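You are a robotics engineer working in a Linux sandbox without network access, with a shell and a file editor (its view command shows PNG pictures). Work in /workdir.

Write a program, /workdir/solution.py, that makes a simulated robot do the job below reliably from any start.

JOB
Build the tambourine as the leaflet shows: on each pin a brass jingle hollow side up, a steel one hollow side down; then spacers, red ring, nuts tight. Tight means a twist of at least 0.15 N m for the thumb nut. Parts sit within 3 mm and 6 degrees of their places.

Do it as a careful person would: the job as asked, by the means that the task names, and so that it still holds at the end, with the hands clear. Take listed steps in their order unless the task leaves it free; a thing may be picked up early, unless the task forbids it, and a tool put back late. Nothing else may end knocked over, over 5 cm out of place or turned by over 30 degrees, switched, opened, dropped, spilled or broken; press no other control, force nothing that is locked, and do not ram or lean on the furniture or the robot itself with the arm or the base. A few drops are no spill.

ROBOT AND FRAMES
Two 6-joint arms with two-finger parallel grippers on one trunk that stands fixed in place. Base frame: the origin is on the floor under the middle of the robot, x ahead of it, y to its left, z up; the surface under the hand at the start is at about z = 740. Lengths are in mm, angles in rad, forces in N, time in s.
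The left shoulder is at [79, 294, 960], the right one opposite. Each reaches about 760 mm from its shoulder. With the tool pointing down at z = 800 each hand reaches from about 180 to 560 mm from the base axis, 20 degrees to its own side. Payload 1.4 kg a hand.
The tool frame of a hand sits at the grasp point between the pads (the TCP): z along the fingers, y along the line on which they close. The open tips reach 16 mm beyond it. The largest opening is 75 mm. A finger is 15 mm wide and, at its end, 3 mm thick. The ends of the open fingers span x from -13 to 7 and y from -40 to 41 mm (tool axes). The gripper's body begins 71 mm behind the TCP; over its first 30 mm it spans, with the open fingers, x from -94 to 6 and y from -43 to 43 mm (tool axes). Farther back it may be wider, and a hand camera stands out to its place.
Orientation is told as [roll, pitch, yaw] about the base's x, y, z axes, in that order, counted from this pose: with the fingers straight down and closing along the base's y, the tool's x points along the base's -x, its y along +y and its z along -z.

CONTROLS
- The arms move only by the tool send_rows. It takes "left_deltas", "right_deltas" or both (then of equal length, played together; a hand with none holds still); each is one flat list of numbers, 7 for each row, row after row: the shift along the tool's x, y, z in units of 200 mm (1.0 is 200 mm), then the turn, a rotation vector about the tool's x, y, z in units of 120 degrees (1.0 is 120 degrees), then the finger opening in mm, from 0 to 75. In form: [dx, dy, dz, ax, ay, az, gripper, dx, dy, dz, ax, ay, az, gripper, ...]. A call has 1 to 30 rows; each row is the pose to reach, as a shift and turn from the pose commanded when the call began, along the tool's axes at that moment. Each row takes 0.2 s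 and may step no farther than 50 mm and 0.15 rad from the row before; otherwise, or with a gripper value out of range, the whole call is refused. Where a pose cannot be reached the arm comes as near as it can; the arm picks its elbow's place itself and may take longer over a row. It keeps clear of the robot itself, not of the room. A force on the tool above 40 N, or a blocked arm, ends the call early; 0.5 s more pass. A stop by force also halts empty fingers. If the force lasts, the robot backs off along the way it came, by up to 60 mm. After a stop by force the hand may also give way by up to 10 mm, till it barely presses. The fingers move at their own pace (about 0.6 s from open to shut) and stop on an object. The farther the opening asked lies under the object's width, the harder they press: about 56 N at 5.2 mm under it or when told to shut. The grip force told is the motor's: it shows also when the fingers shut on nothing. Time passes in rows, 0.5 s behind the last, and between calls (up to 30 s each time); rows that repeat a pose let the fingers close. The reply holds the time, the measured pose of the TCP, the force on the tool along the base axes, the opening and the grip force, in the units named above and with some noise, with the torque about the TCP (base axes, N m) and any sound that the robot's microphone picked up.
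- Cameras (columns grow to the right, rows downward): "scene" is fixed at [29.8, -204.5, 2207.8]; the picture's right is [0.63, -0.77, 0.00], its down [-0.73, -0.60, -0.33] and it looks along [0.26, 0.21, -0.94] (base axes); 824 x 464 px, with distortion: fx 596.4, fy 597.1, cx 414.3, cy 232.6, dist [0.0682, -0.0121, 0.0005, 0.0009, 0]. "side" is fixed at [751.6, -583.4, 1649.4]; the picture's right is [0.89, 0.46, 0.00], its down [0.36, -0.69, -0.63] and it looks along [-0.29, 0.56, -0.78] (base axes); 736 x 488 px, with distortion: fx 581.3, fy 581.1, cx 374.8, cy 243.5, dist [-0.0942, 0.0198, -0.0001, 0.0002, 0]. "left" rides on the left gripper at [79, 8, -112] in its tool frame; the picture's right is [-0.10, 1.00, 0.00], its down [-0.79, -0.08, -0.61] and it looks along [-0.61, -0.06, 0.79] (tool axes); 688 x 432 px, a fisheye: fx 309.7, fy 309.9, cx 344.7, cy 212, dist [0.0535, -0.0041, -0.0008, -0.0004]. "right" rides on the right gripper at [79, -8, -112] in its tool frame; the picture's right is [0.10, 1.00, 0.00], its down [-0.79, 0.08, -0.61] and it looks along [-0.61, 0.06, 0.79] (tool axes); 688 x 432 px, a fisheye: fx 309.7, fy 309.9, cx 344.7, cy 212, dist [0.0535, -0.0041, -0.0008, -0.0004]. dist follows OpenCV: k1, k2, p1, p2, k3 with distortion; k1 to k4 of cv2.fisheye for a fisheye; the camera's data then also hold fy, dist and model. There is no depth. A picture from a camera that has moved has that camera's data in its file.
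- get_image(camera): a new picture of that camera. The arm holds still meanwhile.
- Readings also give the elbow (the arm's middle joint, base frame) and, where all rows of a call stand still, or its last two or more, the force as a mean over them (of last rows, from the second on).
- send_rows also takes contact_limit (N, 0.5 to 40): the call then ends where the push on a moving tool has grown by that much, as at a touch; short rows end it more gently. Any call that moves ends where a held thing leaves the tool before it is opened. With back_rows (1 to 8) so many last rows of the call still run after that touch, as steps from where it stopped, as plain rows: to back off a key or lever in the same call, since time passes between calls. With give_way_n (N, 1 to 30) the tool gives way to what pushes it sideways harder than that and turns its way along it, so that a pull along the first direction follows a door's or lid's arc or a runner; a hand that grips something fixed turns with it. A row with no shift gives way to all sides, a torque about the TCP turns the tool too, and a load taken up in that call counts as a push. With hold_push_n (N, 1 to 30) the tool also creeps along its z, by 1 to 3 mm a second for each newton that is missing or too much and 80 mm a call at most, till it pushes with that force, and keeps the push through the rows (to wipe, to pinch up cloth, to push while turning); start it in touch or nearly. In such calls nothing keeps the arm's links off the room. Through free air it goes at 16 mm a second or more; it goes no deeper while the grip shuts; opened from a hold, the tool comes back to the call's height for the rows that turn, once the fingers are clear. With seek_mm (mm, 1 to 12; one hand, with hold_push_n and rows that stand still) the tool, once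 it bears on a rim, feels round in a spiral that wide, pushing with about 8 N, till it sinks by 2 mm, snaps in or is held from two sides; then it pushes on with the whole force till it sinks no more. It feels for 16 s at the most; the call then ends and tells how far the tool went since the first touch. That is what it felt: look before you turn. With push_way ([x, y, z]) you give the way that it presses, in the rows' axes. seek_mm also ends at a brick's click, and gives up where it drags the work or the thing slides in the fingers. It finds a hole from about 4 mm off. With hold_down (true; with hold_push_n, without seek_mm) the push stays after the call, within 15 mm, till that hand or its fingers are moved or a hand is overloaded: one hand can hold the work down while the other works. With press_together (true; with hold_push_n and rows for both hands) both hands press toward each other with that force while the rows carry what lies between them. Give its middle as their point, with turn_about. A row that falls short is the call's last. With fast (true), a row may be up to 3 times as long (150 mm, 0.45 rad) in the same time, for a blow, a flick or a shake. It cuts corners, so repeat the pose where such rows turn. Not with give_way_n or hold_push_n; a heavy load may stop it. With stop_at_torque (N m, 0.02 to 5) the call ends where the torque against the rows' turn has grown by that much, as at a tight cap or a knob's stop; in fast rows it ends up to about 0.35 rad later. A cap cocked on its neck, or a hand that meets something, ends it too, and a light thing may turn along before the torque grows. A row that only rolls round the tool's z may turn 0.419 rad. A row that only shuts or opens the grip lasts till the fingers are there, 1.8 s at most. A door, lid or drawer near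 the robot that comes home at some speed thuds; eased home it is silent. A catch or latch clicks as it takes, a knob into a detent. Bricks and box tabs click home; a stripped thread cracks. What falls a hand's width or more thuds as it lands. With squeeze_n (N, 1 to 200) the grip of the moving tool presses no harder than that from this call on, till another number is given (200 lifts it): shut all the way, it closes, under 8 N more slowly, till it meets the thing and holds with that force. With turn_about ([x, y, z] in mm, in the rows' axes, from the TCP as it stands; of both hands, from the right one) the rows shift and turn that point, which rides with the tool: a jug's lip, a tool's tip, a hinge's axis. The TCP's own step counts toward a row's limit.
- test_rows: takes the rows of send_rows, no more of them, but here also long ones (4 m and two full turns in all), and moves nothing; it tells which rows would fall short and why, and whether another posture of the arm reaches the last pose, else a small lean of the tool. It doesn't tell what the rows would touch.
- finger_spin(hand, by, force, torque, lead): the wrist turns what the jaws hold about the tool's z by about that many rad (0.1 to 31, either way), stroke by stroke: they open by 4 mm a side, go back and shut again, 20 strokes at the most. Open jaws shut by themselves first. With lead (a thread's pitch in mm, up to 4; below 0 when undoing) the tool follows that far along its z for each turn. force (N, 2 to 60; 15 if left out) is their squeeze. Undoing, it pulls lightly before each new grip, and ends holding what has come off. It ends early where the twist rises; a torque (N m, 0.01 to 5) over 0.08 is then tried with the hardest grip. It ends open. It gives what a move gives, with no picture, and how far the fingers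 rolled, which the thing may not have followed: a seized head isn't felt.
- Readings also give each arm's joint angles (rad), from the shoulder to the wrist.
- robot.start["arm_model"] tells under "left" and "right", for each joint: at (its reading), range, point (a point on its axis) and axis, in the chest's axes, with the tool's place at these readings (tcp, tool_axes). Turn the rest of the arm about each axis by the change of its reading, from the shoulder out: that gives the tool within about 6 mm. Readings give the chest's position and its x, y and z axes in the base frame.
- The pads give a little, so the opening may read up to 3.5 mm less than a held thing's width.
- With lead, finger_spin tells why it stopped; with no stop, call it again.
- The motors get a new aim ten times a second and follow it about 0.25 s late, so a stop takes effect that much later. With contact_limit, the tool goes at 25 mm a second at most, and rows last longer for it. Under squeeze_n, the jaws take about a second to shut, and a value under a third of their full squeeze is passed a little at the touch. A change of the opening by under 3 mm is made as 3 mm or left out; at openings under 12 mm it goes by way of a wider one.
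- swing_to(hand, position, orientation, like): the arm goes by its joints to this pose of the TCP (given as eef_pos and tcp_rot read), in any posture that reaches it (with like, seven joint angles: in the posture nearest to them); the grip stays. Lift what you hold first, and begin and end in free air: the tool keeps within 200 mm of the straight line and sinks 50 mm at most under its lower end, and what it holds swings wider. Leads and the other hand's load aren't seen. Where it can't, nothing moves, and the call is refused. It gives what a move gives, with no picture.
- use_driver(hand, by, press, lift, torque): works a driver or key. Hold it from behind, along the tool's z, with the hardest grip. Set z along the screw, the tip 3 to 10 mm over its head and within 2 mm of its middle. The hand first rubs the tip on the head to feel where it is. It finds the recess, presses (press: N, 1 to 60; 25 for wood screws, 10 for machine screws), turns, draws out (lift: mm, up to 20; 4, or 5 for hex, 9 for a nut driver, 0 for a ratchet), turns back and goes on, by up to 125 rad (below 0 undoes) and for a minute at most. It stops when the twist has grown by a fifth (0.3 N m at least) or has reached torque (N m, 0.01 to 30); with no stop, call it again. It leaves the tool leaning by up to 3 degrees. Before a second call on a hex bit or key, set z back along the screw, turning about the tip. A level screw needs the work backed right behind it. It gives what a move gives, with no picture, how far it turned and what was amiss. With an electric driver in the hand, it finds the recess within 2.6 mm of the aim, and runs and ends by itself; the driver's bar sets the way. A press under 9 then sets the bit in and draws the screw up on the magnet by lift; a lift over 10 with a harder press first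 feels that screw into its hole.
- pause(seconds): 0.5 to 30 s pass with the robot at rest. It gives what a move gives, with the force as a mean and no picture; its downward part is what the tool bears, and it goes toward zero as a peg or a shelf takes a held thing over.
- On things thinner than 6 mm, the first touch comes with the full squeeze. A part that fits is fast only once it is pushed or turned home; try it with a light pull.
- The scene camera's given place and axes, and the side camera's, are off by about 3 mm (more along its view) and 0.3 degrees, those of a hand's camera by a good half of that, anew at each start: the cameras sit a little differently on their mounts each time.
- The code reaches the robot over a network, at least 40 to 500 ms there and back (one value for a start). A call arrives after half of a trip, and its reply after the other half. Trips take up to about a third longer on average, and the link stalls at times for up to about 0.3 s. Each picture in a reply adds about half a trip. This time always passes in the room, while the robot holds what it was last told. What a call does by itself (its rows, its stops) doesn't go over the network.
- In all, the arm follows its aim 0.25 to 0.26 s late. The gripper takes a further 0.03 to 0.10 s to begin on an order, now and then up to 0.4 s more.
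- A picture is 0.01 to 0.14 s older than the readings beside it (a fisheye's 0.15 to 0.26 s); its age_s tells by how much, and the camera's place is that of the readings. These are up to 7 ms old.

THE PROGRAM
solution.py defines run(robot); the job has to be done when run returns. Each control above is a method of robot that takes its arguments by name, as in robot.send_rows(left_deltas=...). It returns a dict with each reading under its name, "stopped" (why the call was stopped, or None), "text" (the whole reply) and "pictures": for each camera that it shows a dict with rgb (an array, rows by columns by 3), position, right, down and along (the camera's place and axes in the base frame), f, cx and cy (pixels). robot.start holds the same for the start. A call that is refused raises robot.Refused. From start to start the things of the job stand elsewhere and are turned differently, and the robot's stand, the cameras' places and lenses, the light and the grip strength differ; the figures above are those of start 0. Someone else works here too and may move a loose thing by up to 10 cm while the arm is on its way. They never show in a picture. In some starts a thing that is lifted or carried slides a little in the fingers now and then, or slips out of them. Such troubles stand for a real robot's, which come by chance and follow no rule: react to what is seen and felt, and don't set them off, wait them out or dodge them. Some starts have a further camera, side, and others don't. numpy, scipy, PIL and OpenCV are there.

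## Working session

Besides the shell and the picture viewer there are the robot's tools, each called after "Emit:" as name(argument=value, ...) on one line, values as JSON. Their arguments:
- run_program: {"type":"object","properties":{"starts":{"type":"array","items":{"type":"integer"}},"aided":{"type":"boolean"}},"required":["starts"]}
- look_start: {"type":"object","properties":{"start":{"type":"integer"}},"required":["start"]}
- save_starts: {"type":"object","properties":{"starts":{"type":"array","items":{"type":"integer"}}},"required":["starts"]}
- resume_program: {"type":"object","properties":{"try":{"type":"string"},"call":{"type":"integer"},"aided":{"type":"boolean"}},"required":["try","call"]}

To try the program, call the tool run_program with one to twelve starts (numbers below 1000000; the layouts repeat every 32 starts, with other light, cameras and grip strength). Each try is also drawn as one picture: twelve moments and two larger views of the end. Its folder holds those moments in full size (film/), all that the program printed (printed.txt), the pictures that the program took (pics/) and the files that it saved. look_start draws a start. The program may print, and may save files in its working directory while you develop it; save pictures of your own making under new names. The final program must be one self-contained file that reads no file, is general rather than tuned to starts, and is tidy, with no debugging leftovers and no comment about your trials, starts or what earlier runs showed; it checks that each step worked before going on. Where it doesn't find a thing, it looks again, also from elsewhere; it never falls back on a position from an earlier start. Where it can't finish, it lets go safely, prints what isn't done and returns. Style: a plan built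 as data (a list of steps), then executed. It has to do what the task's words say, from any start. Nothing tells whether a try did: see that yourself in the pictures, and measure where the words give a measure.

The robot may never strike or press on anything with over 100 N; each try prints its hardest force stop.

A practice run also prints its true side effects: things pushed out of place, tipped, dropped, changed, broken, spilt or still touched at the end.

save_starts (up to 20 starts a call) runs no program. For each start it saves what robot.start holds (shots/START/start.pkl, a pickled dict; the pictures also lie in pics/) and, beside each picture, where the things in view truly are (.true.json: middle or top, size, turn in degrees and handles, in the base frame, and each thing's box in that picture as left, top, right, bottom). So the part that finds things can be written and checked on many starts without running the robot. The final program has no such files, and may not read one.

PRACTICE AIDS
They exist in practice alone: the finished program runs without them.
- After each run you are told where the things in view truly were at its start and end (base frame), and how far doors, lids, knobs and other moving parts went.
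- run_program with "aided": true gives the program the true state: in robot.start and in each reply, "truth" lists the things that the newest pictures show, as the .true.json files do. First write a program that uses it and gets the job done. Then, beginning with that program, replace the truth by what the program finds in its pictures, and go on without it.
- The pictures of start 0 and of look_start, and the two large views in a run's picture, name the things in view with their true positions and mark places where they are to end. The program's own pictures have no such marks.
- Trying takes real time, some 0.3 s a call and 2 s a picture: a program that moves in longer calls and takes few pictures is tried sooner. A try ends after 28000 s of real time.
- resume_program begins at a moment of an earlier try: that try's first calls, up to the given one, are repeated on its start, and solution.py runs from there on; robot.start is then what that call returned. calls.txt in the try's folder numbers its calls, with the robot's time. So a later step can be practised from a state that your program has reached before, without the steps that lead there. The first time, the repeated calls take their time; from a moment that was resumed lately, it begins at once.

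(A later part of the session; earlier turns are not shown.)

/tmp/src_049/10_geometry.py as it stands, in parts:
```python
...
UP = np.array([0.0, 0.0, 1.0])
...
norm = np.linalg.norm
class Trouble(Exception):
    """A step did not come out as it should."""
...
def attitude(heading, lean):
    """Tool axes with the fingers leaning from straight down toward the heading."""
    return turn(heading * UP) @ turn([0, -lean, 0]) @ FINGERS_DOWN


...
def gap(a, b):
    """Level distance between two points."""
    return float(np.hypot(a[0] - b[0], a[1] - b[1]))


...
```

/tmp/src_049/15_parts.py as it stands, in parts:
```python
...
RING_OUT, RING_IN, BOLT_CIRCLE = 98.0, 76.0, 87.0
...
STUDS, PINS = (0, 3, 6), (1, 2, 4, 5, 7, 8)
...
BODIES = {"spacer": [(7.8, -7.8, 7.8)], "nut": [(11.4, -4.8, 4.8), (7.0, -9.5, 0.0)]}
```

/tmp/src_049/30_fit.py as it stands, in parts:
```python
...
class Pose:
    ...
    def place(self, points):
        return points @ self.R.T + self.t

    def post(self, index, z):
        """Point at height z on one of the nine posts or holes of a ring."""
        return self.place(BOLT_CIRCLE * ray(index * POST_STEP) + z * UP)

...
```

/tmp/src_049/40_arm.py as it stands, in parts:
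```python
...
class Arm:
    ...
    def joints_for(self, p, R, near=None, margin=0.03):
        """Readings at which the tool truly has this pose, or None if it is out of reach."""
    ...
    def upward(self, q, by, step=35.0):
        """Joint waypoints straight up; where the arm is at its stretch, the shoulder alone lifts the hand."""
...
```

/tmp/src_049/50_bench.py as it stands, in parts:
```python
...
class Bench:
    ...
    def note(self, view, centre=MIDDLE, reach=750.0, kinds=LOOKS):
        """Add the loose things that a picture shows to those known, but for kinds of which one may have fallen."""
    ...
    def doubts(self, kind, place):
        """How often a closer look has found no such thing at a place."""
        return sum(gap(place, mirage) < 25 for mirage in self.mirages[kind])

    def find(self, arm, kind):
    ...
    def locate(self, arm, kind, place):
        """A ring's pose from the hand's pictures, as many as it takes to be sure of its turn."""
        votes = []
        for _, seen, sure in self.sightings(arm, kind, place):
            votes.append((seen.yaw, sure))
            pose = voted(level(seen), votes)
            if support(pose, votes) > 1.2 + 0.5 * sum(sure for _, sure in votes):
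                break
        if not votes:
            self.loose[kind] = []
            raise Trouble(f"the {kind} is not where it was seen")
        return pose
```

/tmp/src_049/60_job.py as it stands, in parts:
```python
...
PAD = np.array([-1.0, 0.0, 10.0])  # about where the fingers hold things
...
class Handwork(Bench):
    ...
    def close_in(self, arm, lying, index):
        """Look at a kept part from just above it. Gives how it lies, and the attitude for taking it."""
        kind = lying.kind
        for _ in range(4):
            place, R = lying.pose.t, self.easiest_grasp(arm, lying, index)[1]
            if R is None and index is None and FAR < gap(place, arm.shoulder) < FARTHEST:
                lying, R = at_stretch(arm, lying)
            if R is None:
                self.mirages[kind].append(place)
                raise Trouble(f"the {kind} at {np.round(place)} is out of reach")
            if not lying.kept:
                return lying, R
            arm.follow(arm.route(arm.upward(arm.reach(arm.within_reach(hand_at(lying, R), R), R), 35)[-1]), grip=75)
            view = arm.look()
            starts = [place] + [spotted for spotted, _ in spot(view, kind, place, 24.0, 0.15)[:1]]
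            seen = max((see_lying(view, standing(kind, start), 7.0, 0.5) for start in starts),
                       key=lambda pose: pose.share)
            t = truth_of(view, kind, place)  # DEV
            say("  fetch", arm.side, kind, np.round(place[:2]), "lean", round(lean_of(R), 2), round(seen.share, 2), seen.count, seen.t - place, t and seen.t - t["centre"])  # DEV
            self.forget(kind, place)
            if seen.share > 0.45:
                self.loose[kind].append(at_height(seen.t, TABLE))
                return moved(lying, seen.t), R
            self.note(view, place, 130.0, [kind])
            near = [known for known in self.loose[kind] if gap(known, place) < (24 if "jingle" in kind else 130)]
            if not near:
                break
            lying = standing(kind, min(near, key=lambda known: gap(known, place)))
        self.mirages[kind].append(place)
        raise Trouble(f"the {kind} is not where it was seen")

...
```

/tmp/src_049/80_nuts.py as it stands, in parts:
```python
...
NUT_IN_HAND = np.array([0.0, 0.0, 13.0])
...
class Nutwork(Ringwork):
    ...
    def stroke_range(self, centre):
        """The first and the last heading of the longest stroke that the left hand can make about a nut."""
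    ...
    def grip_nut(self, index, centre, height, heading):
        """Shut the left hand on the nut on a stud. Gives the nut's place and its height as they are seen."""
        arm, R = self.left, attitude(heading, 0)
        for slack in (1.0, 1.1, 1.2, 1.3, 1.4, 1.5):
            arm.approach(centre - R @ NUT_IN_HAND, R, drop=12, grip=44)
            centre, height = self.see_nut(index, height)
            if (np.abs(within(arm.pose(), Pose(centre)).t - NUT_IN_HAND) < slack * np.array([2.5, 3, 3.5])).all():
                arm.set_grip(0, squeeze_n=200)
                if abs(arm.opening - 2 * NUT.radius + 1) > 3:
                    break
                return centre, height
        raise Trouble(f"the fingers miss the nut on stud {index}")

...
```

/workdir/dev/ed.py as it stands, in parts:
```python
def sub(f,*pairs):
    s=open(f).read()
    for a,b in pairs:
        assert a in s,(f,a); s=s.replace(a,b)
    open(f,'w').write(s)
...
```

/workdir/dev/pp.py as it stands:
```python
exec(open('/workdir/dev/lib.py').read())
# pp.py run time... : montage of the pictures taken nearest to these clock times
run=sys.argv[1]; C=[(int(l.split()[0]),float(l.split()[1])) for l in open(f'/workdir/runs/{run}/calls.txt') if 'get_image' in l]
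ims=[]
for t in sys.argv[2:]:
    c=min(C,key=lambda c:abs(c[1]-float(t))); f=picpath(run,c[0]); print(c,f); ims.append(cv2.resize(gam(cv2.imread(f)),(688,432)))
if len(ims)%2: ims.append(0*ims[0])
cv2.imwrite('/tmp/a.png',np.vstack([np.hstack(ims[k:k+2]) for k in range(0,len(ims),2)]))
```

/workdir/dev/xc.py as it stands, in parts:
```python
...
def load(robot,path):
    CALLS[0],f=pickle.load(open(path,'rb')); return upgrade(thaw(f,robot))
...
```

```bash
cd /workdir && cat src/25_spot.py src/15_parts.py; sed -n 1,76p src/20_view.py
```

```text
# ------------------------------------------------------------------------- spotting things roughly

def ramp(value, none, full):
    return np.clip((value - none) / (full - none), 0, 1).astype(np.float32)


def colours(view):
    """How much each pixel looks like each material, from 0 to 1."""
    smooth = np.log(cv2.GaussianBlur(view.image, (0, 0), 0.6) + 6)
    yellow, level, matness = smooth[..., 1] - smooth[..., 2], smooth[..., 1], view.matness
    mat = ramp(matness, 0.4, 0.7) * ramp(matness, 2.2, 1.6)
    wide = max(view.image.shape) / 30
    level = level - cv2.GaussianBlur(level * mat + 1e-3 * np.median(level), (0, 0), wide) / cv2.GaussianBlur(
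        mat + 1e-3, (0, 0), wide)
    plain = ramp(matness, 0.75, 0.45) * ramp(matness, -0.7, -0.35) * ramp(yellow, 0.45, 0.3)
    red = ramp(matness, -1.0, -2.0) * ramp(yellow, 1.0, 0.7)
    brass = ramp(yellow, 0.65, 0.95) * ramp(matness, 0.3, 0)
    wood = ramp(matness, 0.1, -0.25) * ramp(yellow, 0.25, 0.38) * (1 - brass) * (1 - red)
    return {"mat": mat, "red": red, "brass": brass, "ground": np.maximum(mat, wood),
            "white": plain * ramp(level, -0.4, -0.15),
            "dark": ramp(level, -0.5, -0.85) * (1 - red) * (1 - brass), "pale": plain * ramp(level, -0.75, -0.45),
            "dull": np.maximum(plain * ramp(level, 0.1, -0.3), ramp(level, -0.7, -1.0) * (1 - red) * (1 - brass))}


# kind: height seen, its colour and radii, the colour and radii of its surroundings
LOOKS = {
    "pin ring": (8, "dull", (79, 95), "mat", (50, 70)),
    "red ring": (8, "red", (79, 95), "mat", (50, 70)),
    "brass jingle": (21, "brass", (5, 19), "ground", (29, 39)),
    "steel jingle": (21, "pale", (5, 19), "ground", (29, 39)),
    "spacer": (9, "pale", (0, 7), "mat", (17, 25)),
    "nut": (11, "dark", (0, 9), "mat", (20, 28)),
}


def on_worktop(points):
    return ((points[..., :2] > WORKTOP[0]) & (points[..., :2] < WORKTOP[1])).all(-1)


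def spot(view, kind, centre, reach, least=0.4):
    """Places within reach of the centre where the picture shows such a thing, the likeliest first."""
    height, colour, core, ground, around = LOOKS[kind]
    step = 4.0 if "ring" in kind else 2.0
    size = np.ceil(max(core[1], around[1]) / step) * step
    layers = np.dstack([view.colours[colour], view.colours[ground]])
    layers, free, points = plan_view(view, layers, centre, TABLE + height, reach + size, step)
    score, r = 1.0, radii(size, step)
    for index, (inner, outer) in enumerate((core, around)):
        kernel = (r >= inner) & (r <= outer)
        kernel = (kernel / kernel.sum()).astype(np.float32)
        seen = cv2.filter2D(free, -1, kernel, borderType=cv2.BORDER_CONSTANT)
        share = cv2.filter2D(layers[..., index] * free, -1, kernel, borderType=cv2.BORDER_CONSTANT) / np.maximum(
            seen, 0.25 if "ring" in kind else 0.6)
        score = score * (share if index == 0 else np.clip(share, 0, 1) ** (4 if ground == "mat" else 2))
    score = cv2.GaussianBlur(score * (norm(points[..., :2] - centre[:2], axis=2) < reach), (0, 0), 1)
    score *= on_worktop(points)
    places = []
    while score.max() > least:
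        best = points[np.unravel_index(score.argmax(), score.shape)]
        near = norm(points - best, axis=2)
        weights = np.clip(score - 0.7 * score.max(), 0, None) * (near < 10)
        places.append((at_height((points * weights[..., None]).sum((0, 1)) / weights.sum(), TABLE), score.max()))
        score[near < 1.2 * core[1] + 10] = 0
    return places


def spot_fallen(views, kind, known):
    """Places where the pictures show a patch of such a part's colour outside the known discs (place, radius)."""
    height, colour, (_, radius) = LOOKS[kind][:3]
    r, total, weight = radii(radius + 20, 2.0), 0, 1e-3
    kernels = [(mask / mask.sum()).astype(np.float32) for mask in (r <= radius, np.abs(r - radius - 14) <= 5)]
    for view in views:
        layer, free, points = plan_view(view, view.colours[colour], MIDDLE, TABLE + 0.7 * height, 750, 2.0)
        for place, size in known:
            free[norm(points[..., :2] - place[:2], axis=2) < size] = 0
        seen = [cv2.filter2D(free, -1, kernel) for kernel in kernels]
        core, around = (cv2.filter2D(layer * free, -1, kernel) / np.maximum(share, 0.6)
                        for kernel, share in zip(kernels, seen))
        total, weight = total + (core - 1.5 * around) * seen[0], weight + seen[0]
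    score, places = total / weight * on_worktop(points), []
    while score.max() > 0.2 and len(places) < 12:
        places.append((at_height(points[np.unravel_index(score.argmax(), score.shape)], TABLE), score.max()))
        score[norm(points[..., :2] - places[-1][0][:2], axis=2) < 40] = 0
    return places


# ------------------------------------------------------------------------------- the parts (in mm)

TABLE = 740.0
WORKTOP = np.array([[165.0, -720.0], [850.0, 800.0]])  # the corners between which parts are looked for
MIDDLE = np.array([500.0, 50.0, TABLE])
BOARD, BOSS, PEG = 9.0, 18.0, 25.0  # heights of the board on which the jingles are kept, its bosses and pegs
CROSSING = 832.0  # height at which a hand passes over everything
NEAREST_WALL = 630.0  # the wall on the left is at least so far off
RING_OUT, RING_IN, BOLT_CIRCLE = 98.0, 76.0, 87.0
BLACK_HEIGHT, RED_HEIGHT = 12.0, 10.0
BLACK_BEVEL, RED_BEVEL = 1.5, 2.3
STUD_RADIUS, STUD_TOP = 3.0, 47.0
PIN_RADIUS, PIN_TOP = 1.5, 34.7
POST_STEP = 2 * np.pi / 9
STUDS, PINS = (0, 3, 6), (1, 2, 4, 5, 7, 8)
RED_SEAT, RED_TOP = 28.0, 38.0  # heights of the red ring's two faces in the tambourine
JINGLE_HEIGHT = 5.0

# A round part's origin is the middle of the wall that the fingers hold. Its wall is twice `half` high and
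# the lower mouth of its hole lies `mouth` above the origin. The origin lies `stored` above the board or mat
# where the part is kept, `fallen` above the bare mat, and `seat` above the table in the tambourine. `tip` is
# the height of the post that it goes on; with its mouth `sink` lower than that, it is on the post.
Part = namedtuple("Part", "radius half mouth stored fallen seat tip sink")
PARTS = {
    "brass jingle": Part(22.5, 0.9, -4.4, 13.1, 4.1, 16.2, PIN_TOP, 4.5),
    "steel jingle": Part(22.5, 0.9, 3.1, 9.9, 0.9, 18.2, PIN_TOP, 3.5),
    "spacer": Part(8.0, 8.0, -8.0, 8.0, 8.0, 20.0, STUD_TOP, 4.5),
    "nut": Part(11.6, 5.0, -9.5, 9.5, 9.5, 47.5, STUD_TOP, 1.9),
}
NUT = PARTS["nut"]
NUT_STARTED = STUD_TOP - NUT.mouth - 3.3  # height of a nut that rests on the start of its thread
NUT_PROPPED = 0.82, 11.6  # tilt and height of a nut that rests on the rims of both its head and its hub
# Height above the origin at which a part's hole shows, and the hole's radius.
EYES = {"brass jingle": (-3.7, 2.4), "steel jingle": (4.0, 2.4), "spacer": (7.8, 3.5), "nut": (5.6, 3.3)}
# The cylinders (radius, lowest and highest z) that make up a spacer and a nut.
BODIES = {"spacer": [(7.8, -7.8, 7.8)], "nut": [(11.4, -4.8, 4.8), (7.0, -9.5, 0.0)]}


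# ---------------------------------------------------------------------------------------- pictures

def sample(image, pixels):
    """Interpolated image values at an array (rows, columns, 2) of pixel positions."""
    pixels = pixels.astype(np.float32)
    return cv2.remap(image, pixels[..., 0], pixels[..., 1], cv2.INTER_LINEAR)


class View:
    """A picture with its camera's lens and place."""

    def __init__(self, picture):
        self.image = picture["rgb"].astype(np.float32)
        self.focal = np.array([picture["f"], picture["fy"]])
        self.middle = np.array([picture["cx"], picture["cy"]])
        self.dist = np.array(picture["dist"])
        self.fisheye = picture["model"] == "fisheye"
        self.p = np.array(picture["position"], float)
        self.R = Rotation.from_matrix(np.array([picture[k] for k in ("right", "down", "along")]).T).as_matrix()
        self.free = np.zeros(self.image.shape[:2], np.float32)
        self.free[3:-3, 3:-3] = 1
        if self.fisheye:
            rows, columns = np.indices(self.free.shape)
            self.free[np.hypot(columns - self.middle[0], rows - self.middle[1]) > 335] = 0
        smooth = np.log(cv2.GaussianBlur(self.image, (0, 0), 0.8) + 6)
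        green = smooth[..., 1] - smooth[..., 0]
        greens = green[(green > 0.17) & (self.free > 0)]
        self.matness = green / (np.median(greens) if greens.size > 500 else 0.35)

    def colours(self):
        return colours(self)

    def slopes(self):
        colour = np.log(cv2.GaussianBlur(self.image, (0, 0), 0.8) + 30)
        return [cv2.Sobel(colour, -1, *order) / 8 for order in ((1, 0), (0, 1))]

    def pixels(self, points):
        """Where points of the base frame lie in the picture."""
        X, k = (points - self.p) @ self.R, self.dist
        if self.fisheye:
            r = np.hypot(X[..., 0], X[..., 1]) + 1e-9
            t = np.minimum(np.arctan2(r, X[..., 2]), 1.8)
            scale = t * np.polyval([*k[3::-1], 1], t * t) / r
            return X[..., :2] * scale[..., None] * self.focal + self.middle
        x, y = X[..., 0] / X[..., 2], X[..., 1] / X[..., 2]
        r2 = np.minimum(x * x + y * y, 1.5)
        scale = np.polyval([k[4], k[1], k[0], 1], r2)
        return np.stack([x * scale + 2 * k[2] * x * y + k[3] * (r2 + 2 * x * x),
                         y * scale + 2 * k[3] * x * y + k[2] * (r2 + 2 * y * y)], -1) * self.focal + self.middle

    def told_in(self, frame):
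        """The same picture with its camera's place told in another frame (position, axes)."""
        view = copy.copy(self)
        view.p, view.R = frame[1].T @ (self.p - frame[0]), frame[1].T @ self.R
        return view

    def cover(self, corners, margin):
        """Blank out what a convex body with these corners hides."""
        pairs = (corners[:, None] + corners[None]) / 2
        hull = cv2.convexHull(np.round(self.pixels(pairs.reshape(-1, 3))).astype(np.int32))
        cv2.fillConvexPoly(self.free, hull, 0)
        cv2.polylines(self.free, [hull], True, 0, 2 * margin + 1)

    def cover_disc(self, pose, radius, low, high):
        rim = radius * ray(np.arange(12) * np.pi / 6)
        self.cover(pose.place(np.vstack([rim + low * UP, rim + high * UP])), 2)

    def cover_ring(self, pose, height):
        for angle in np.arange(24) * np.pi / 12:
            self.cover(pose.place(np.array([r * ray(angle + more) + z * UP for r in (RING_IN, RING_OUT + 1)
                                            for more in (0, np.pi / 12) for z in (0, height)])), 2)
```

```bash
cd /workdir && cat dev/st.py dev/lib.py | head -50; python dev/pp.py 049_start106 833 842; cp /tmp/a.png /tmp/b.png; python dev/pp.py 049_start125 1079 1114; python -c "
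import cv2,numpy as np
cv2.imwrite('/tmp/a.png',np.vstack([cv2.imread('/tmp/b.png'),cv2.imread('/tmp/a.png')]))"
```

```text
exec(open('/workdir/dev/lib.py').read())
import os; os.chdir('/tmp'); exec(open('/workdir/dev/xc.py').read()); os.chdir('/workdir')
def say(*a): print(*a)
np.set_printoptions(precision=1,suppress=True,linewidth=200)
import glob,pickle,sys,json
_g=globals()
for f in sorted(glob.glob('/workdir/src/*.py')): exec(compile(open(f).read(),f,'exec'),_g)
np.set_printoptions(precision=2,suppress=True,linewidth=200)
def loadpic(path):
    d=json.load(open(path.replace('.png','.json'))); d['rgb']=cv2.imread(path)[...,::-1].copy(); return d
def nominal_mount(side):
    y=1 if side=='left' else -1
    al=np.array([-0.6095,-0.0592*y,0.7906]); ri=np.array([-0.0975*y,0.9952,0]); al/=norm(al); ri-=al*(ri@al); ri/=norm(ri)
    return np.array([79.3,8.*y,-112]),np.array([ri,np.cross(al,ri),al]).T
def gam(im): return (255*(np.clip(im,0,255)/255.)**0.7).astype(np.uint8)
def overlay(v,outline,test,f,sc=2,box=None,reach=2):
    pts,al,ou,w=outline((v.p-f.t)@f.R); px,n,found,seen=find_edges(v,f.place(pts),al@f.R.T,ou@f.R.T,reach,test); u=v.pixels(f.place(pts))
    im=cv2.resize(gam(v.image[...,::-1]),None,fx=sc,fy=sc,interpolation=cv2.INTER_CUBIC); im=np.ascontiguousarray(im)
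    for a,b,nn,g,s,ww in zip(u,px,n,found,seen,w):
        if not (g or s): continue
        q=tuple(np.round((a+.5)*sc-.5).astype(int).tolist()); m=(b-a)@nn
        cv2.circle(im,q,1,((0,255,255) if ww>.5 else (255,255,0)) if g else (0,0,255),-1)
        if g: cv2.line(im,q,tuple(np.round((a+.5)*sc-.5+nn*m*15).astype(int).tolist()),(255,0,255),1)
    return im
def rough_ring(v,near,reach):
    m,fr,P=plan_view(v,np.clip(1-np.abs(v.matness)/0.6,0,1)*2-.4,near,748,120+reach,2.)
    g=radii(120,2.); K=((g>76)&(g<98))*1.; K-=((g>55)&(g<120)&(K==0))*.3
    S=cv2.filter2D(m*fr,-1,K)[60:-60,60:-60]; return P[60:-60,60:-60][np.unravel_index(S.argmax(),S.shape)]
def dot(im,v,P,sc,col=(0,0,255),r=2):
    for u in np.atleast_2d(v.pixels(np.array(P))): cv2.circle(im,tuple(np.round((u+.5)*sc-.5).astype(int).tolist()),r,col,-1)
def handview(path,op):
    side='left' if 'left' in path else 'right'; v=View(loadpic(path)); mp,mR=nominal_mount(side); R=v.R@mR.T; p=v.p-R@mp; v.tool=p,R
    for b in gripper_bodies(op): v.cover(b@R.T+p,5)
    return v

def picpath(run,call):
    calls=[int(l.split()[0]) for l in open(f'/workdir/runs/{run}/calls.txt') if 'get_image' in l]
    pics=sorted((f for f in glob.glob(f'/workdir/runs/{run}/pics/*.png') if int(f.split('/')[-1].split('_')[0])>0),key=lambda f:int(f.split('/')[-1].split('_')[0]))
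    return pics[len(pics)-len(calls)+calls.index(call)]
(431, 832.8) /workdir/runs/049_start106/pics/480_side.png
(434, 841.8) /workdir/runs/049_start106/pics/483_left.png
(479, 1079.0) /workdir/runs/049_start125/pics/532_left.png
(491, 1114.0) /workdir/runs/049_start125/pics/545_left.png
```

View /tmp/a.png

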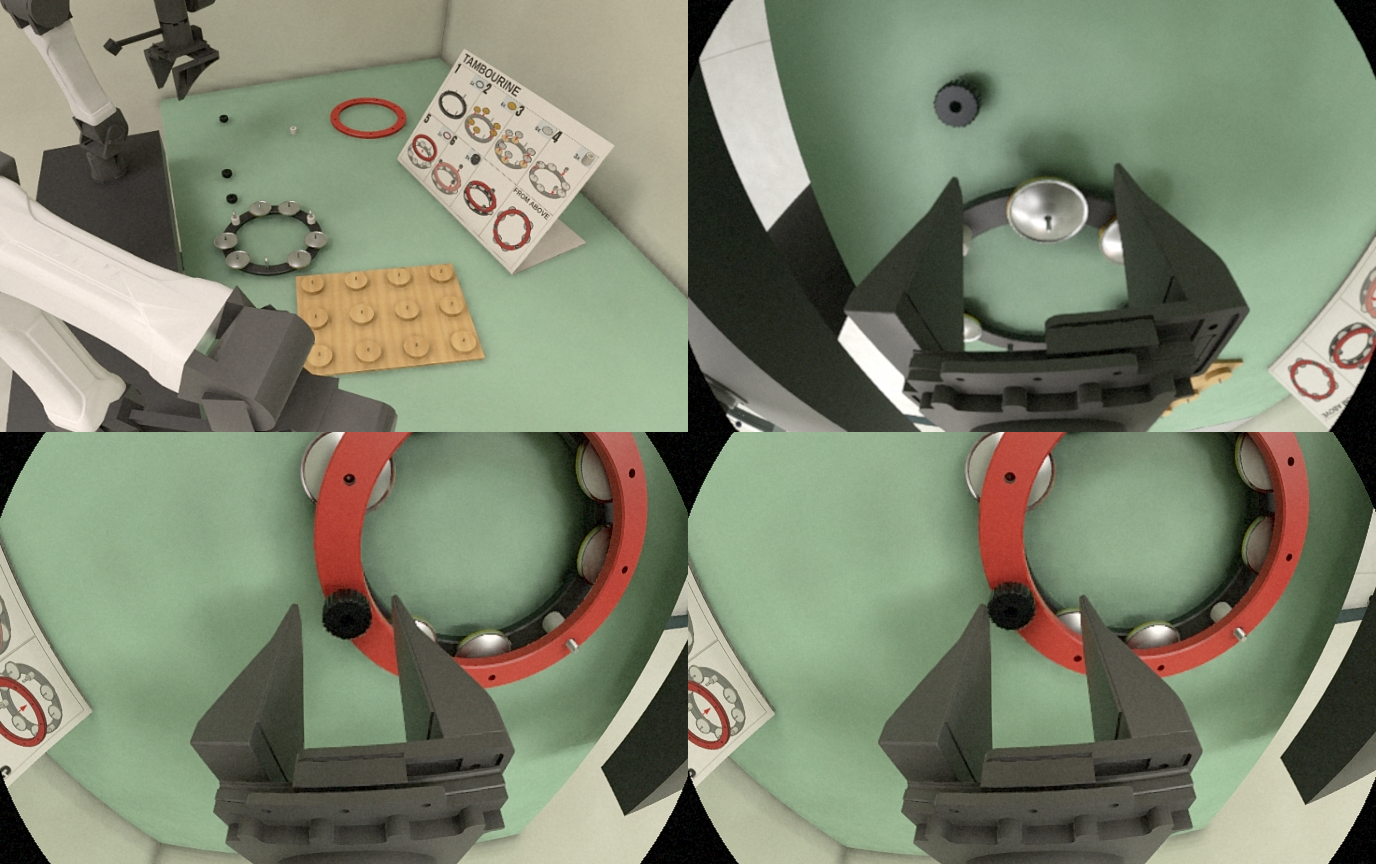

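```bash
cd /workdir && cat > dev/n9.py <<'E'
exec(open('/workdir/dev/st.py').read())
class R0: Refused=Exception
def runup(arm,goal,drop):
    rates=arm.rates(goal,PAD); back=arm.upward(goal,drop)[-1]-goal; rates=arm.rates(goal)
    signs=np.where(np.abs(back)>arm.RUN_UP/2,np.sign(back),0)
    ways=[np.where(signs,signs,w) for w in itertools.product((1,-1),repeat=6)]
    b=min((w*np.clip(np.abs(back),arm.RUN_UP,1.5*arm.RUN_UP) for w in ways),key=lambda b:norm(rates@b-drop*UP))
    return b,arm.rates(goal,PAD)@b
for run in sorted(glob.glob('runs/049_start*')):
    J=load(R0(),run+'/state_21.pkl'); arm=J.left; out=[]
    for i in STUDS:
        c=J.ring.post(i,51); first,last=J.stroke_range(c); R=attitude(first,0); q=arm.joints_for(c-R@NUT_IN_HAND,R)
        for drop in (12,20,25):
            b,d=runup(arm,q,drop); out.append('%5.1f/%2.0f'%((d@R)[1]/d[2]*9,d[2]))
        out.append('|')
    print(run[9:].ljust(9),*out)
E
python dev/n9.py
```

```text
start100    9.9/12  -1.7/28  -1.7/28 |  -4.9/19  -4.0/20  -4.2/24 |  11.5/11  -2.1/26  -2.1/26 |
start105   10.0/12  -1.6/28  -1.6/28 |  -4.7/20  -3.6/20  -4.0/24 |  10.4/12  -1.7/28  -1.7/28 |
start106   11.9/11  -2.1/26  -2.1/26 |  -4.6/17  -4.6/19  -5.5/23 |  14.6/10  -2.5/24  -2.6/24 |
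start107   10.3/12  -1.7/28  -1.7/28 |  -4.7/19  -3.8/20  -4.2/24 |  10.8/12  -1.8/27  -1.8/27 |
start111    9.3/13  -1.5/29  -1.5/29 |  -4.6/20  -3.4/20  -3.7/24 |  10.0/12  -1.6/28  -1.6/28 |
start125   13.0/10  -2.3/25  -2.3/25 |  -4.6/16  -5.0/19  -6.2/23 |  -4.5/22  -3.0/22  -3.2/24 |
start135   10.2/12  -1.6/28  -1.6/28 |  -4.6/19  -3.6/20  -4.1/24 |  10.8/12  -1.7/27  -1.7/27 |
start186   12.2/11  -2.1/26  -2.1/26 |  -4.6/17  -4.7/19  -5.6/23 |  -4.2/24  -2.6/24  -2.6/24 |
start96     9.2/13  -1.5/29  -1.5/29 |  -4.7/20  -3.5/20  -3.8/24 |  10.1/12  -1.7/28  -1.7/28 |
start97     9.5/13  -1.5/29  -1.5/29 |  -4.7/20  -3.6/20  -3.8/24 |  10.3/12  -1.7/28  -1.7/28 |
start98    10.7/12  -1.8/27  -1.8/27 |  -4.7/18  -4.0/20  -4.6/24 |  12.1/11  -2.1/26  -2.1/26 |
start99     9.8/12  -1.6/28  -1.6/28 |  -4.7/20  -3.7/20  -4.0/24 |  10.6/12  -1.8/27  -1.8/27 |
```

```bash
cd /workdir && python - <<'E'
exec(open('dev/ed.py').read())
sub('src/80_nuts.py',("R, drop=12, grip=44)","R, grip=44)"))
sub('src/50_bench.py',('''        """How often a closer look has found no such thing at a place."""
        return sum(gap(place, mirage) < 25 for mirage in self.mirages[kind])
''','''        """How often a closer look has found no such thing at a place. What is built in may also show beside it."""
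        beside = kind in BODIES and any(self.fitted) and gap(place, self.ring.t) < RING_OUT + 35
        return beside + sum(gap(place, mirage) < 25 for mirage in self.mirages[kind])
'''))
sub('src/60_job.py',('''            self.note(view, place, 130.0, [kind])
''','''            self.mirages[kind].append(place)
            self.note(view, place, 130.0, [kind])
'''),('''        self.mirages[kind].append(place)
        raise Trouble(f"the {kind} is not where it was seen")

    def blanked''','''        raise Trouble(f"the {kind} is not where it was seen")

    def blanked'''))
E
cat src/10_geometry.py src/70_rings.py
```

```text
import contextlib
import copy
import functools
import itertools
from collections import Counter, namedtuple

import cv2
import numpy as np
from scipy.optimize import least_squares
from scipy.spatial.transform import Rotation

# ---------------------------------------------------------------------------------------- geometry

UP = np.array([0.0, 0.0, 1.0])
FINGERS_DOWN = np.diag([-1.0, 1.0, -1.0])
norm = np.linalg.norm


class Trouble(Exception):
    """A step did not come out as it should."""


def turn(vector):
    """Rotation matrix of a rotation vector."""
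    return cv2.Rodrigues(np.asarray(vector, float))[0]


def turn_of(matrix):
    """Rotation vector of a rotation matrix."""
    return Rotation.from_matrix(matrix).as_rotvec()


def attitude(heading, lean):
    """Tool axes with the fingers leaning from straight down toward the heading."""
    return turn(heading * UP) @ turn([0, -lean, 0]) @ FINGERS_DOWN


def ray(angle):
    """Level unit vector(s) at the given angle(s)."""
    angle = np.asarray(angle, float)
    return np.stack([np.cos(angle), np.sin(angle), 0 * angle], -1)


def bearing(vector):
    return np.arctan2(vector[1], vector[0])


def wrap(angle, period=2 * np.pi):
    return (angle + period / 2) % period - period / 2


def at_height(point, z):
    return np.array([point[0], point[1], z], float)


def gap(a, b):
    """Level distance between two points."""
    return float(np.hypot(a[0] - b[0], a[1] - b[1]))


class Chain:
    """Kinematics of one arm, from the robot's own model of it."""

    USED = [0, 1, 3, 4, 5, 6]
    WEIGHT = np.array([1, 1, 1, 200, 200, 200.0])

    def __init__(self, model, chest):
        self.rest, self.range, points, axes = (
            np.array(model[key], float)[self.USED] for key in ("at", "range", "point", "axis"))
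        self.points = points + chest
        self.axes = axes / norm(axes, axis=1)[:, None]
        self.tcp = np.array(model["tcp"]) + chest
        self.tool = Rotation.from_matrix(np.array(model["tool_axes"]).T).as_matrix()

    def frames(self, q):
        """Tool position and axes, and each joint's point and axis."""
        R, t = np.eye(3), np.zeros(3)
        points, axes = np.empty((6, 3)), np.empty((6, 3))
        for i in range(6):
            points[i], axes[i] = R @ self.points[i] + t, R @ self.axes[i]
            R = R @ turn(self.axes[i] * (q[i] - self.rest[i]))
            t = points[i] - R @ self.points[i]
        return R @ self.tcp + t, R @ self.tool, points, axes

    def pose(self, q):
        return self.frames(q)[:2]

    def load(self, q):
        """Roughly the torque (N m) that the arm's own weight puts on each joint."""
        p, R, points, axes = self.frames(q)
        torque = np.zeros(6)
        for place, joints in ((points[2], 2), (points[3], 3), (p - 120 * R[:, 2], 6)):
            arms = place - points[:joints]
            torque[:joints] += (arms[:, 0] * axes[:joints, 1] - arms[:, 1] * axes[:joints, 0]) / 100
        return torque

    def jacobian(self, q, point=np.zeros(3)):
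        """Position and axes at a point that rides with the tool, and their rates per joint."""
        p, R, points, axes = self.frames(q)
        p = p + R @ point
        return p, R, np.vstack([np.cross(axes, p - points).T, axes.T])

    def solve(self, p, R, q, margin=0.0):
        """Joint angles near q for the pose, and the miss that is left (mm)."""
        q, last = np.array(q, float), np.inf
        for count in range(40):
            here, axes, rates = self.jacobian(q)
            error = np.r_[p - here, turn_of(R @ axes.T)] * self.WEIGHT
            miss = norm(error)
            if miss < 0.01 or (count > 8 and last - miss < 0.002 * miss):
                break
            rates = rates * self.WEIGHT[:, None]
            step = np.linalg.solve(rates.T @ rates + 25 * np.eye(6), rates.T @ error)
            step *= min(1, 0.5 / np.abs(step).max())
            q, last = np.clip(q + step, self.range[:, 0] + margin, self.range[:, 1] - margin), miss
        return q, miss


# ------------------------------------------------------------------------------ handling the two rings

HOME = np.array([343.0, 38.0, TABLE])  # where both hands reach every post of the ring
BETWEEN_POSTS = (np.arange(9) + 0.5) * POST_STEP
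HOLES = BOLT_CIRCLE * ray(np.array(STUDS) * POST_STEP)


def hand_for(held, pose):
    """The tool's pose at which what it holds has this pose."""
    R = pose.R @ held.R.T
    return pose.t - R @ held.t, R


class Ringwork(Handwork):
    """Moving the rings, and putting the red one on."""

    def __init__(self, robot):
        super().__init__(robot)
        self.lifted_from = None

    def ring_grips(self, pose):
        """Ways of holding a ring by its wall (its pose in the left hand), the easiest first."""
        arm, around, options = self.left, self.obstacles(pose.t, pose.t), []
        for angle, side in itertools.product(BETWEEN_POSTS, (1, -1)):
            for lean in LEANS[::2]:
                R = attitude(pose.yaw + angle + side * np.pi / 2, lean)
                p = pose.place(BOLT_CIRCLE * ray(angle) + (2 + R[2] @ (PAD - low_tip(R))) * UP) - R @ PAD
                q = arm.at_ease(p, R, 0.12)
                if q is not None:
                    cost = arm.crowding(q, 46, around) + 8 * lean + 0.5 * abs(q[5])
                    options += [(cost + arm.shuns(p, R), within((p, R), pose))] * bool(cost < 20)
                    break
        return [grip for _, grip in sorted(options, key=lambda option: option[0])]

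    def lift_ring(self, kind, pose, grip):
        """Take a ring by its wall and lift it."""
        arm = self.left
        outline, test, marks = self.ring_model() if kind == "pin ring" else (RED_OUTLINE, red_edge, hole_marks)
        p, R = hand_for(grip, pose)
        self.make_room_for(arm)
        arm.follow(arm.route(arm.upward(arm.reach(p, R), 45)[-1]), grip=75)
        seen = fit(arm.look(), outline, test, pose, [0.005, 0.005, 0.03, 6, 6, 4], (12, 6, 3, 2, 2), extra=marks)
        say("  lift", kind, round(seen.share, 2), seen.count, seen.t - pose.t, "lean", round(lean_of(R), 2))  # DEV
        if seen.share < 0.55 or seen.count < 30:
            raise Trouble(f"the {kind} is not where it was")
        pose = Pose(seen.t, level(seen).R)
        p, R = hand_for(grip, pose)
        for _ in range(3):
            arm.approach(p + UP, R, grip=48)
            if np.abs(arm.pose()[0] - p - UP).max() < 2:
                break
        arm.dip(low_tip(R), pose.t[2] - 2, relax=True, step=2.5)
        say("  tips", arm.point(low_tip(R))[2] - pose.t[2], arm.force)  # DEV
        held = within(arm.pose(), pose)
        arm.set_grip(0, squeeze_n=200)
        say("  closed", arm.opening)  # DEV
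        if abs(arm.opening - RING_OUT + RING_IN + 1) > 3:
            self.let_go(arm, 30)
            raise Trouble(f"the fingers missed the {kind}")
        arm.held, self.lifted_from = (kind, held), pose
        self.second_try = True
        self.forget(kind, pose.t)
        arm.rise(18, 6)

    def lay_ring(self, goal):
        """Lay the ring that the left hand holds on the mat. Gives its pose there."""
        arm, grip = self.left, self.left.held[1]
        p, R = hand_for(grip, goal)
        arm.approach(p + 6 * UP, R, learn=False)
        arm.dip(np.zeros(3), p[2] - 3, step=2.5)
        pose = level(carried(arm.pose(), grip))
        self.let_go(arm, 22)
        return pose

    def clear_place(self, pose, dislike):
        """The least disliked place to which a ring can be moved; small parts that lie there are put aside."""
        small = [(kind, place) for kind in ("spacer", "nut") for place in self.loose[kind]]
        points, room = self.room([(pose.t, 125)] + [(place, 30) for _, place in small])
        cost = dislike(points) + 10 * np.clip(122 - room, 0, None)
        for _, place in small:
            cost += 25 * (norm(points[..., :2] - place[:2], axis=2) < 150)
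        home = at_height(points[np.unravel_index(cost.argmin(), cost.shape)], TABLE)
        say("home", home, cost.min())  # DEV
        for kind, place in small:
            if gap(place, home) < 150:
                self.fetch(self.left, standing(kind, place))
                self.put_down(self.left, [home, pose.t, self.ring.t], True)
        return home

    def carry_ring(self, kind, pose, home):
        """Move a ring to a bare place, one stud or wide hole pointing ahead if it can be; gives its new pose."""
        arm = self.left
        for grip in self.ring_grips(pose):
            options = []
            for twist in np.arange(-3, 3.1, 0.15):
                goal = Pose(home, turn(twist * UP) @ pose.R)
                q = arm.at_ease(*hand_for(grip, goal), 0.2)
                if q is not None:
                    askew = abs(wrap(goal.yaw - 0.2, 3 * POST_STEP))
                    options.append((arm.crowding(q, 40, self.obstacles(home, pose.t)) + abs(twist) + 6 * askew,
                                    twist, goal))
            if options and min(options)[0] < 9:
                break
        else:
            raise Trouble(f"the {kind} is out of reach")
        self.lift_ring(kind, pose, grip)
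        return self.lay_ring(min(options)[2])

    def learn_ring(self):
        self.overview()
        self.ring = self.study(self.left, 4, 6.0)
        self.loose["pin ring"] = []

    def bring_ring_home(self):
        """Move the pin ring to where both hands reach its posts."""
        self.note(self.look_down(self.left, HOME + [0, 90, 0]), HOME, 300.0, ["spacer", "nut"])
        reach, centre = self.left.upright_reach(TABLE + 66) - 10, self.left.shoulder - BOLT_CIRCLE * ray(0.2)
        home = self.clear_place(self.ring, lambda points: (
            norm((points - HOME)[..., :2] * [1.0, 0.8], axis=2) + 10 * np.clip(HOME[0] - 5 - points[..., 0], 0, None)
            + 5 * np.clip(norm((points - centre)[..., :2], axis=2) - reach, 0, None)))
        self.ring_lost = True
        self.ring = turned_like(self.carry_ring("pin ring", self.ring, home), 0.2, 3 * POST_STEP)
        self.ring_lost = False

    def learn_arm(self, side):
        arm = self.left if side == "left" else self.right
        self.ring = self.study(arm, 7, 4.0 if side == "left" else 1.5)

    def capping_turn(self, grip):
        """With the red ring held so: (cost, number of posts by which to turn it onto the studs), or None."""
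        arm, options = self.left, []
        rim = self.ring.t + BOLT_CIRCLE * ray(np.arange(18) * np.pi / 9) + RED_SEAT * UP
        for posts in STUDS:
            p, R = hand_for(grip, Pose(self.ring.t + STUD_TOP * UP, self.ring.R @ turn(posts * POST_STEP * UP)))
            q = arm.at_ease(p, R, 0.2)
            if q is not None:
                options.append((arm.crowding(q, 40, []) - arm.would_see(rim, p, R).sum(), posts))
        return min(options) if options and min(options)[0] < 0 else None

    def take_red_ring(self):
        """Pick up the red ring with the hand upright; if it lies too far off for that, bring it nearer first."""
        arm = self.left
        for _ in range(2):
            pose = self.locate(arm, "red ring", self.find(arm, "red ring"))
            grips = [(self.capping_turn(grip), grip) for grip in self.ring_grips(pose) if lean_of(grip.R) < 0.3]
            grips = [(how[0] + 10 * lean_of(grip.R) + arm.shuns(*hand_for(grip, pose)), grip)
                     for how, grip in grips if how]
            if grips:
                return self.lift_ring("red ring", pose, min(grips, key=lambda option: option[0])[1])
            self.overview()
            home = self.clear_place(pose, lambda points: (
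                0.3 * norm(points - pose.t, axis=2) + 3 * np.clip(330 - points[..., 0], 0, None)
                + 3 * np.clip(norm((points - arm.shoulder)[..., :2], axis=2) - 430, 0, None)
                + 10 * np.clip(235 - norm(points - self.ring.t, axis=2), 0, None)))
            self.loose["red ring"] = [self.carry_ring("red ring", pose, home).t]
        raise Trouble("the red ring cannot be taken upright")

    def see_red_ring(self):
        """A picture from the left hand, and the pose in it of the red ring that the hand holds."""
        arm = self.left
        view = arm.look()
        red = fit(view, RED_OUTLINE, red_edge, carried(view.tool, arm.held[1]), [0.05, 0.05, 0.05, 4, 4, 4],
                  (16, 9, 5, 3, 2, 2), extra=hole_marks)
        say("    red", round(red.share, 2), red.count, len(hole_marks(view, red)), within(view.tool, red).t - arm.held[1].t, turn_of(within(view.tool, red).R @ arm.held[1].R.T) * 57.3, "tilt", red.R[:2, 2] * 57.3)  # DEV
        if red.share < 0.6 or red.count < 50:
            raise Trouble("the red ring does not show in the hand")
        arm.held = "red ring", within(view.tool, red)
        return view, red

    def ring_below(self):
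        """The tambourine's pose from a picture past the held red ring, its studs in the order of the wide holes."""
        view, red = self.see_red_ring()
        view.cover_ring(red, RED_HEIGHT)
        ring = self.see_ring(view, covered=True) or self.lose_ring()
        a, b = truth_of(view, "top ring", red.t), truth_of(view, "pin ring", red.t)  # DEV
        record(arm='left', kind="red ring", call=CALLS[0], p=view.p, R=view.R, tool=view.tool, opening=22, seen=red, ring=ring, fitted=[list(f) for f in self.fitted], a=a, b=b, capped=False)  # DEV
        if a and b:  # DEV
            say("    TRUTH red", red.place(5 * UP) - ring.place(23 * UP) - (np.array(a["centre"]) - b["centre"]), round(np.degrees(wrap(red.yaw - ring.yaw - np.radians(a["yaw"] - b["yaw"]), 3 * POST_STEP)), 1), a["tilt"])  # DEV
        return turned_like(Pose(ring.t, ring.R), red.yaw, 3 * POST_STEP)

    def cap(self):
        """Put the red ring on, its wide holes over the studs."""
        arm = self.left
        if not arm.held:
            self.take_red_ring()
        how = self.capping_turn(arm.held[1])
        if how is None:
            raise Trouble("the red ring cannot be held over the studs")
        below = Pose(self.ring.t, self.ring.R @ turn(how[1] * POST_STEP * UP))
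        offset, pecks = np.zeros(3), itertools.cycle(PECKS[2:9])
        self.make_room_for(arm)
        for attempt in range(16):
            touch = arm.reach(*hand_for(arm.held[1], Pose(below.place(STUD_TOP * UP) + offset, below.R)))
            arm.approach(*arm.pose(arm.arc(touch, 16 if attempt else 30, arm.held[1].t)), drop=15)
            below = self.ring_below()
            holes, tips = arm.held[1].place(HOLES), below.place(HOLES + STUD_TOP * UP) + offset
            q = arm.swing_onto(holes, tips)
            misses = arm.point(holes, q) - tips
            say("   hover", (q - arm.q)[FINE] * 1000, misses.ravel())  # DEV
            if norm(misses[:, :2], axis=1).max() > 0.55 + 0.04 * attempt or np.abs(misses[:, 2]).max() > 2:
                continue
            arm.line_up(holes, tips)
            say("   lined", (arm.point(holes, arm.swing_onto(holes, tips, [1])) - tips).ravel())  # DEV
            for push in (10, 14):
                arm.dip(arm.held[1].t, tips[:, 2].mean() - push)
                depths = (tips - self.see_red_ring()[1].place(HOLES))[:, 2]
                say("   dipped", push, depths, (arm.point(arm.held[1].place(HOLES)) - below.place(HOLES))[:, :2].ravel(), arm.force)  # DEV
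                if not 1.0 < depths.min() < 4:
                    break
            if depths.min() >= 4:
                break
            if depths.max() > 2.8:  # the holes' edges have drawn the ring toward the studs
                offset = at_height(offset + (arm.point(arm.held[1].place(HOLES)) - tips).mean(0), 0)
            else:
                offset = turn(bearing(below.t - arm.shoulder) * UP) @ at_height(next(pecks), 0) * 0.75
            arm.dip(arm.held[1].t, tips[:, 2].mean() + 14, relax=True)
        else:
            raise Trouble("the red ring does not go onto the studs")
        arm.move(*hand_for(arm.held[1], Pose(below.place((RED_SEAT - 2) * UP) + offset, below.R)), 3)
        say("   lowered", (self.see_red_ring()[1].place(HOLES) - below.place(HOLES)).ravel(), arm.force)  # DEV
        self.let_go(arm, 20)
        self.capped = True

    def see_cap(self):
        """The tambourine's pose as the red ring on it shows it: raised and tilted where that is not down."""
        arm = self.left
        outline, test, marks = self.ring_model()
        for p, R in self.viewpoints(arm, self.ring.t)[:3]:
            arm.approach(p, R, grip=75)
            view = arm.look()
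            pose = fit(view, outline, test, self.ring, [0.05, 0.05, 0.03, 5, 5, 6], (12, 7, 4, 3, 2, 2), extra=marks)
            say("   capped", round(pose.share, 2), pose.count, len(marks(view, pose)), pose.t - self.ring.t, turn_of(pose.R @ self.ring.R.T) * 57.3, truth_of(view, "top ring", pose.t))  # DEV
            if pose.share > 0.55:
                self.ring = level(pose)
                return pose
        self.lose_ring()

    def press_on(self, point, force):
        """Press down on a point with the shut fingers of the left hand."""
        arm, facing = self.left, bearing(point - self.left.shoulder)
        around = self.obstacles(point, floor=TABLE + RED_TOP)
        poses = [(point - R @ TIPS.mean(0), R) for lean in LEANS for turned in (0, 0.6, -0.6, 1.2, -1.2)
                 for R in [attitude(facing + turned, lean)]]
        for p, R in poses:
            q = arm.at_ease(p, R, 0.12)
            if q is not None and arm.crowding(q, 8, around) < 3:
                arm.approach(p + 4 * UP, R, grip=8)
                for share in (0.5, 1.0):
                    arm.follow([arm.arc(arm.q, -5)] * 4, settle=0, press=share * force)
                    say("   pressed", arm.point(TIPS.mean(0)) - point, arm.force)  # DEV
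                arm.shift(np.zeros(6), hold=0)
                return arm.rise(30, 10)
        raise Trouble(f"the left hand cannot press at {np.round(point)}")

    def seat_cap(self):
        """See that the red ring lies level on the spacers; a side that stands high is pressed down."""
        for force, slack in ((8, 2.5), (14, 3.0), (20, 3.5), (20, 4.5), (0, 4.5)):
            pose = self.see_cap()
            tops = pose.place(BOLT_CIRCLE * ray(BETWEEN_POSTS) + RED_TOP * UP)
            heights = tops[:, 2] - TABLE - RED_TOP
            if heights.min() < -4.5 and np.ptp(heights) > 5:
                break
            if heights.max() < slack:
                return
            if force:
                self.press_on(tops[heights.argmax()], force)
        raise Trouble("the red ring does not lie on the spacers")
```

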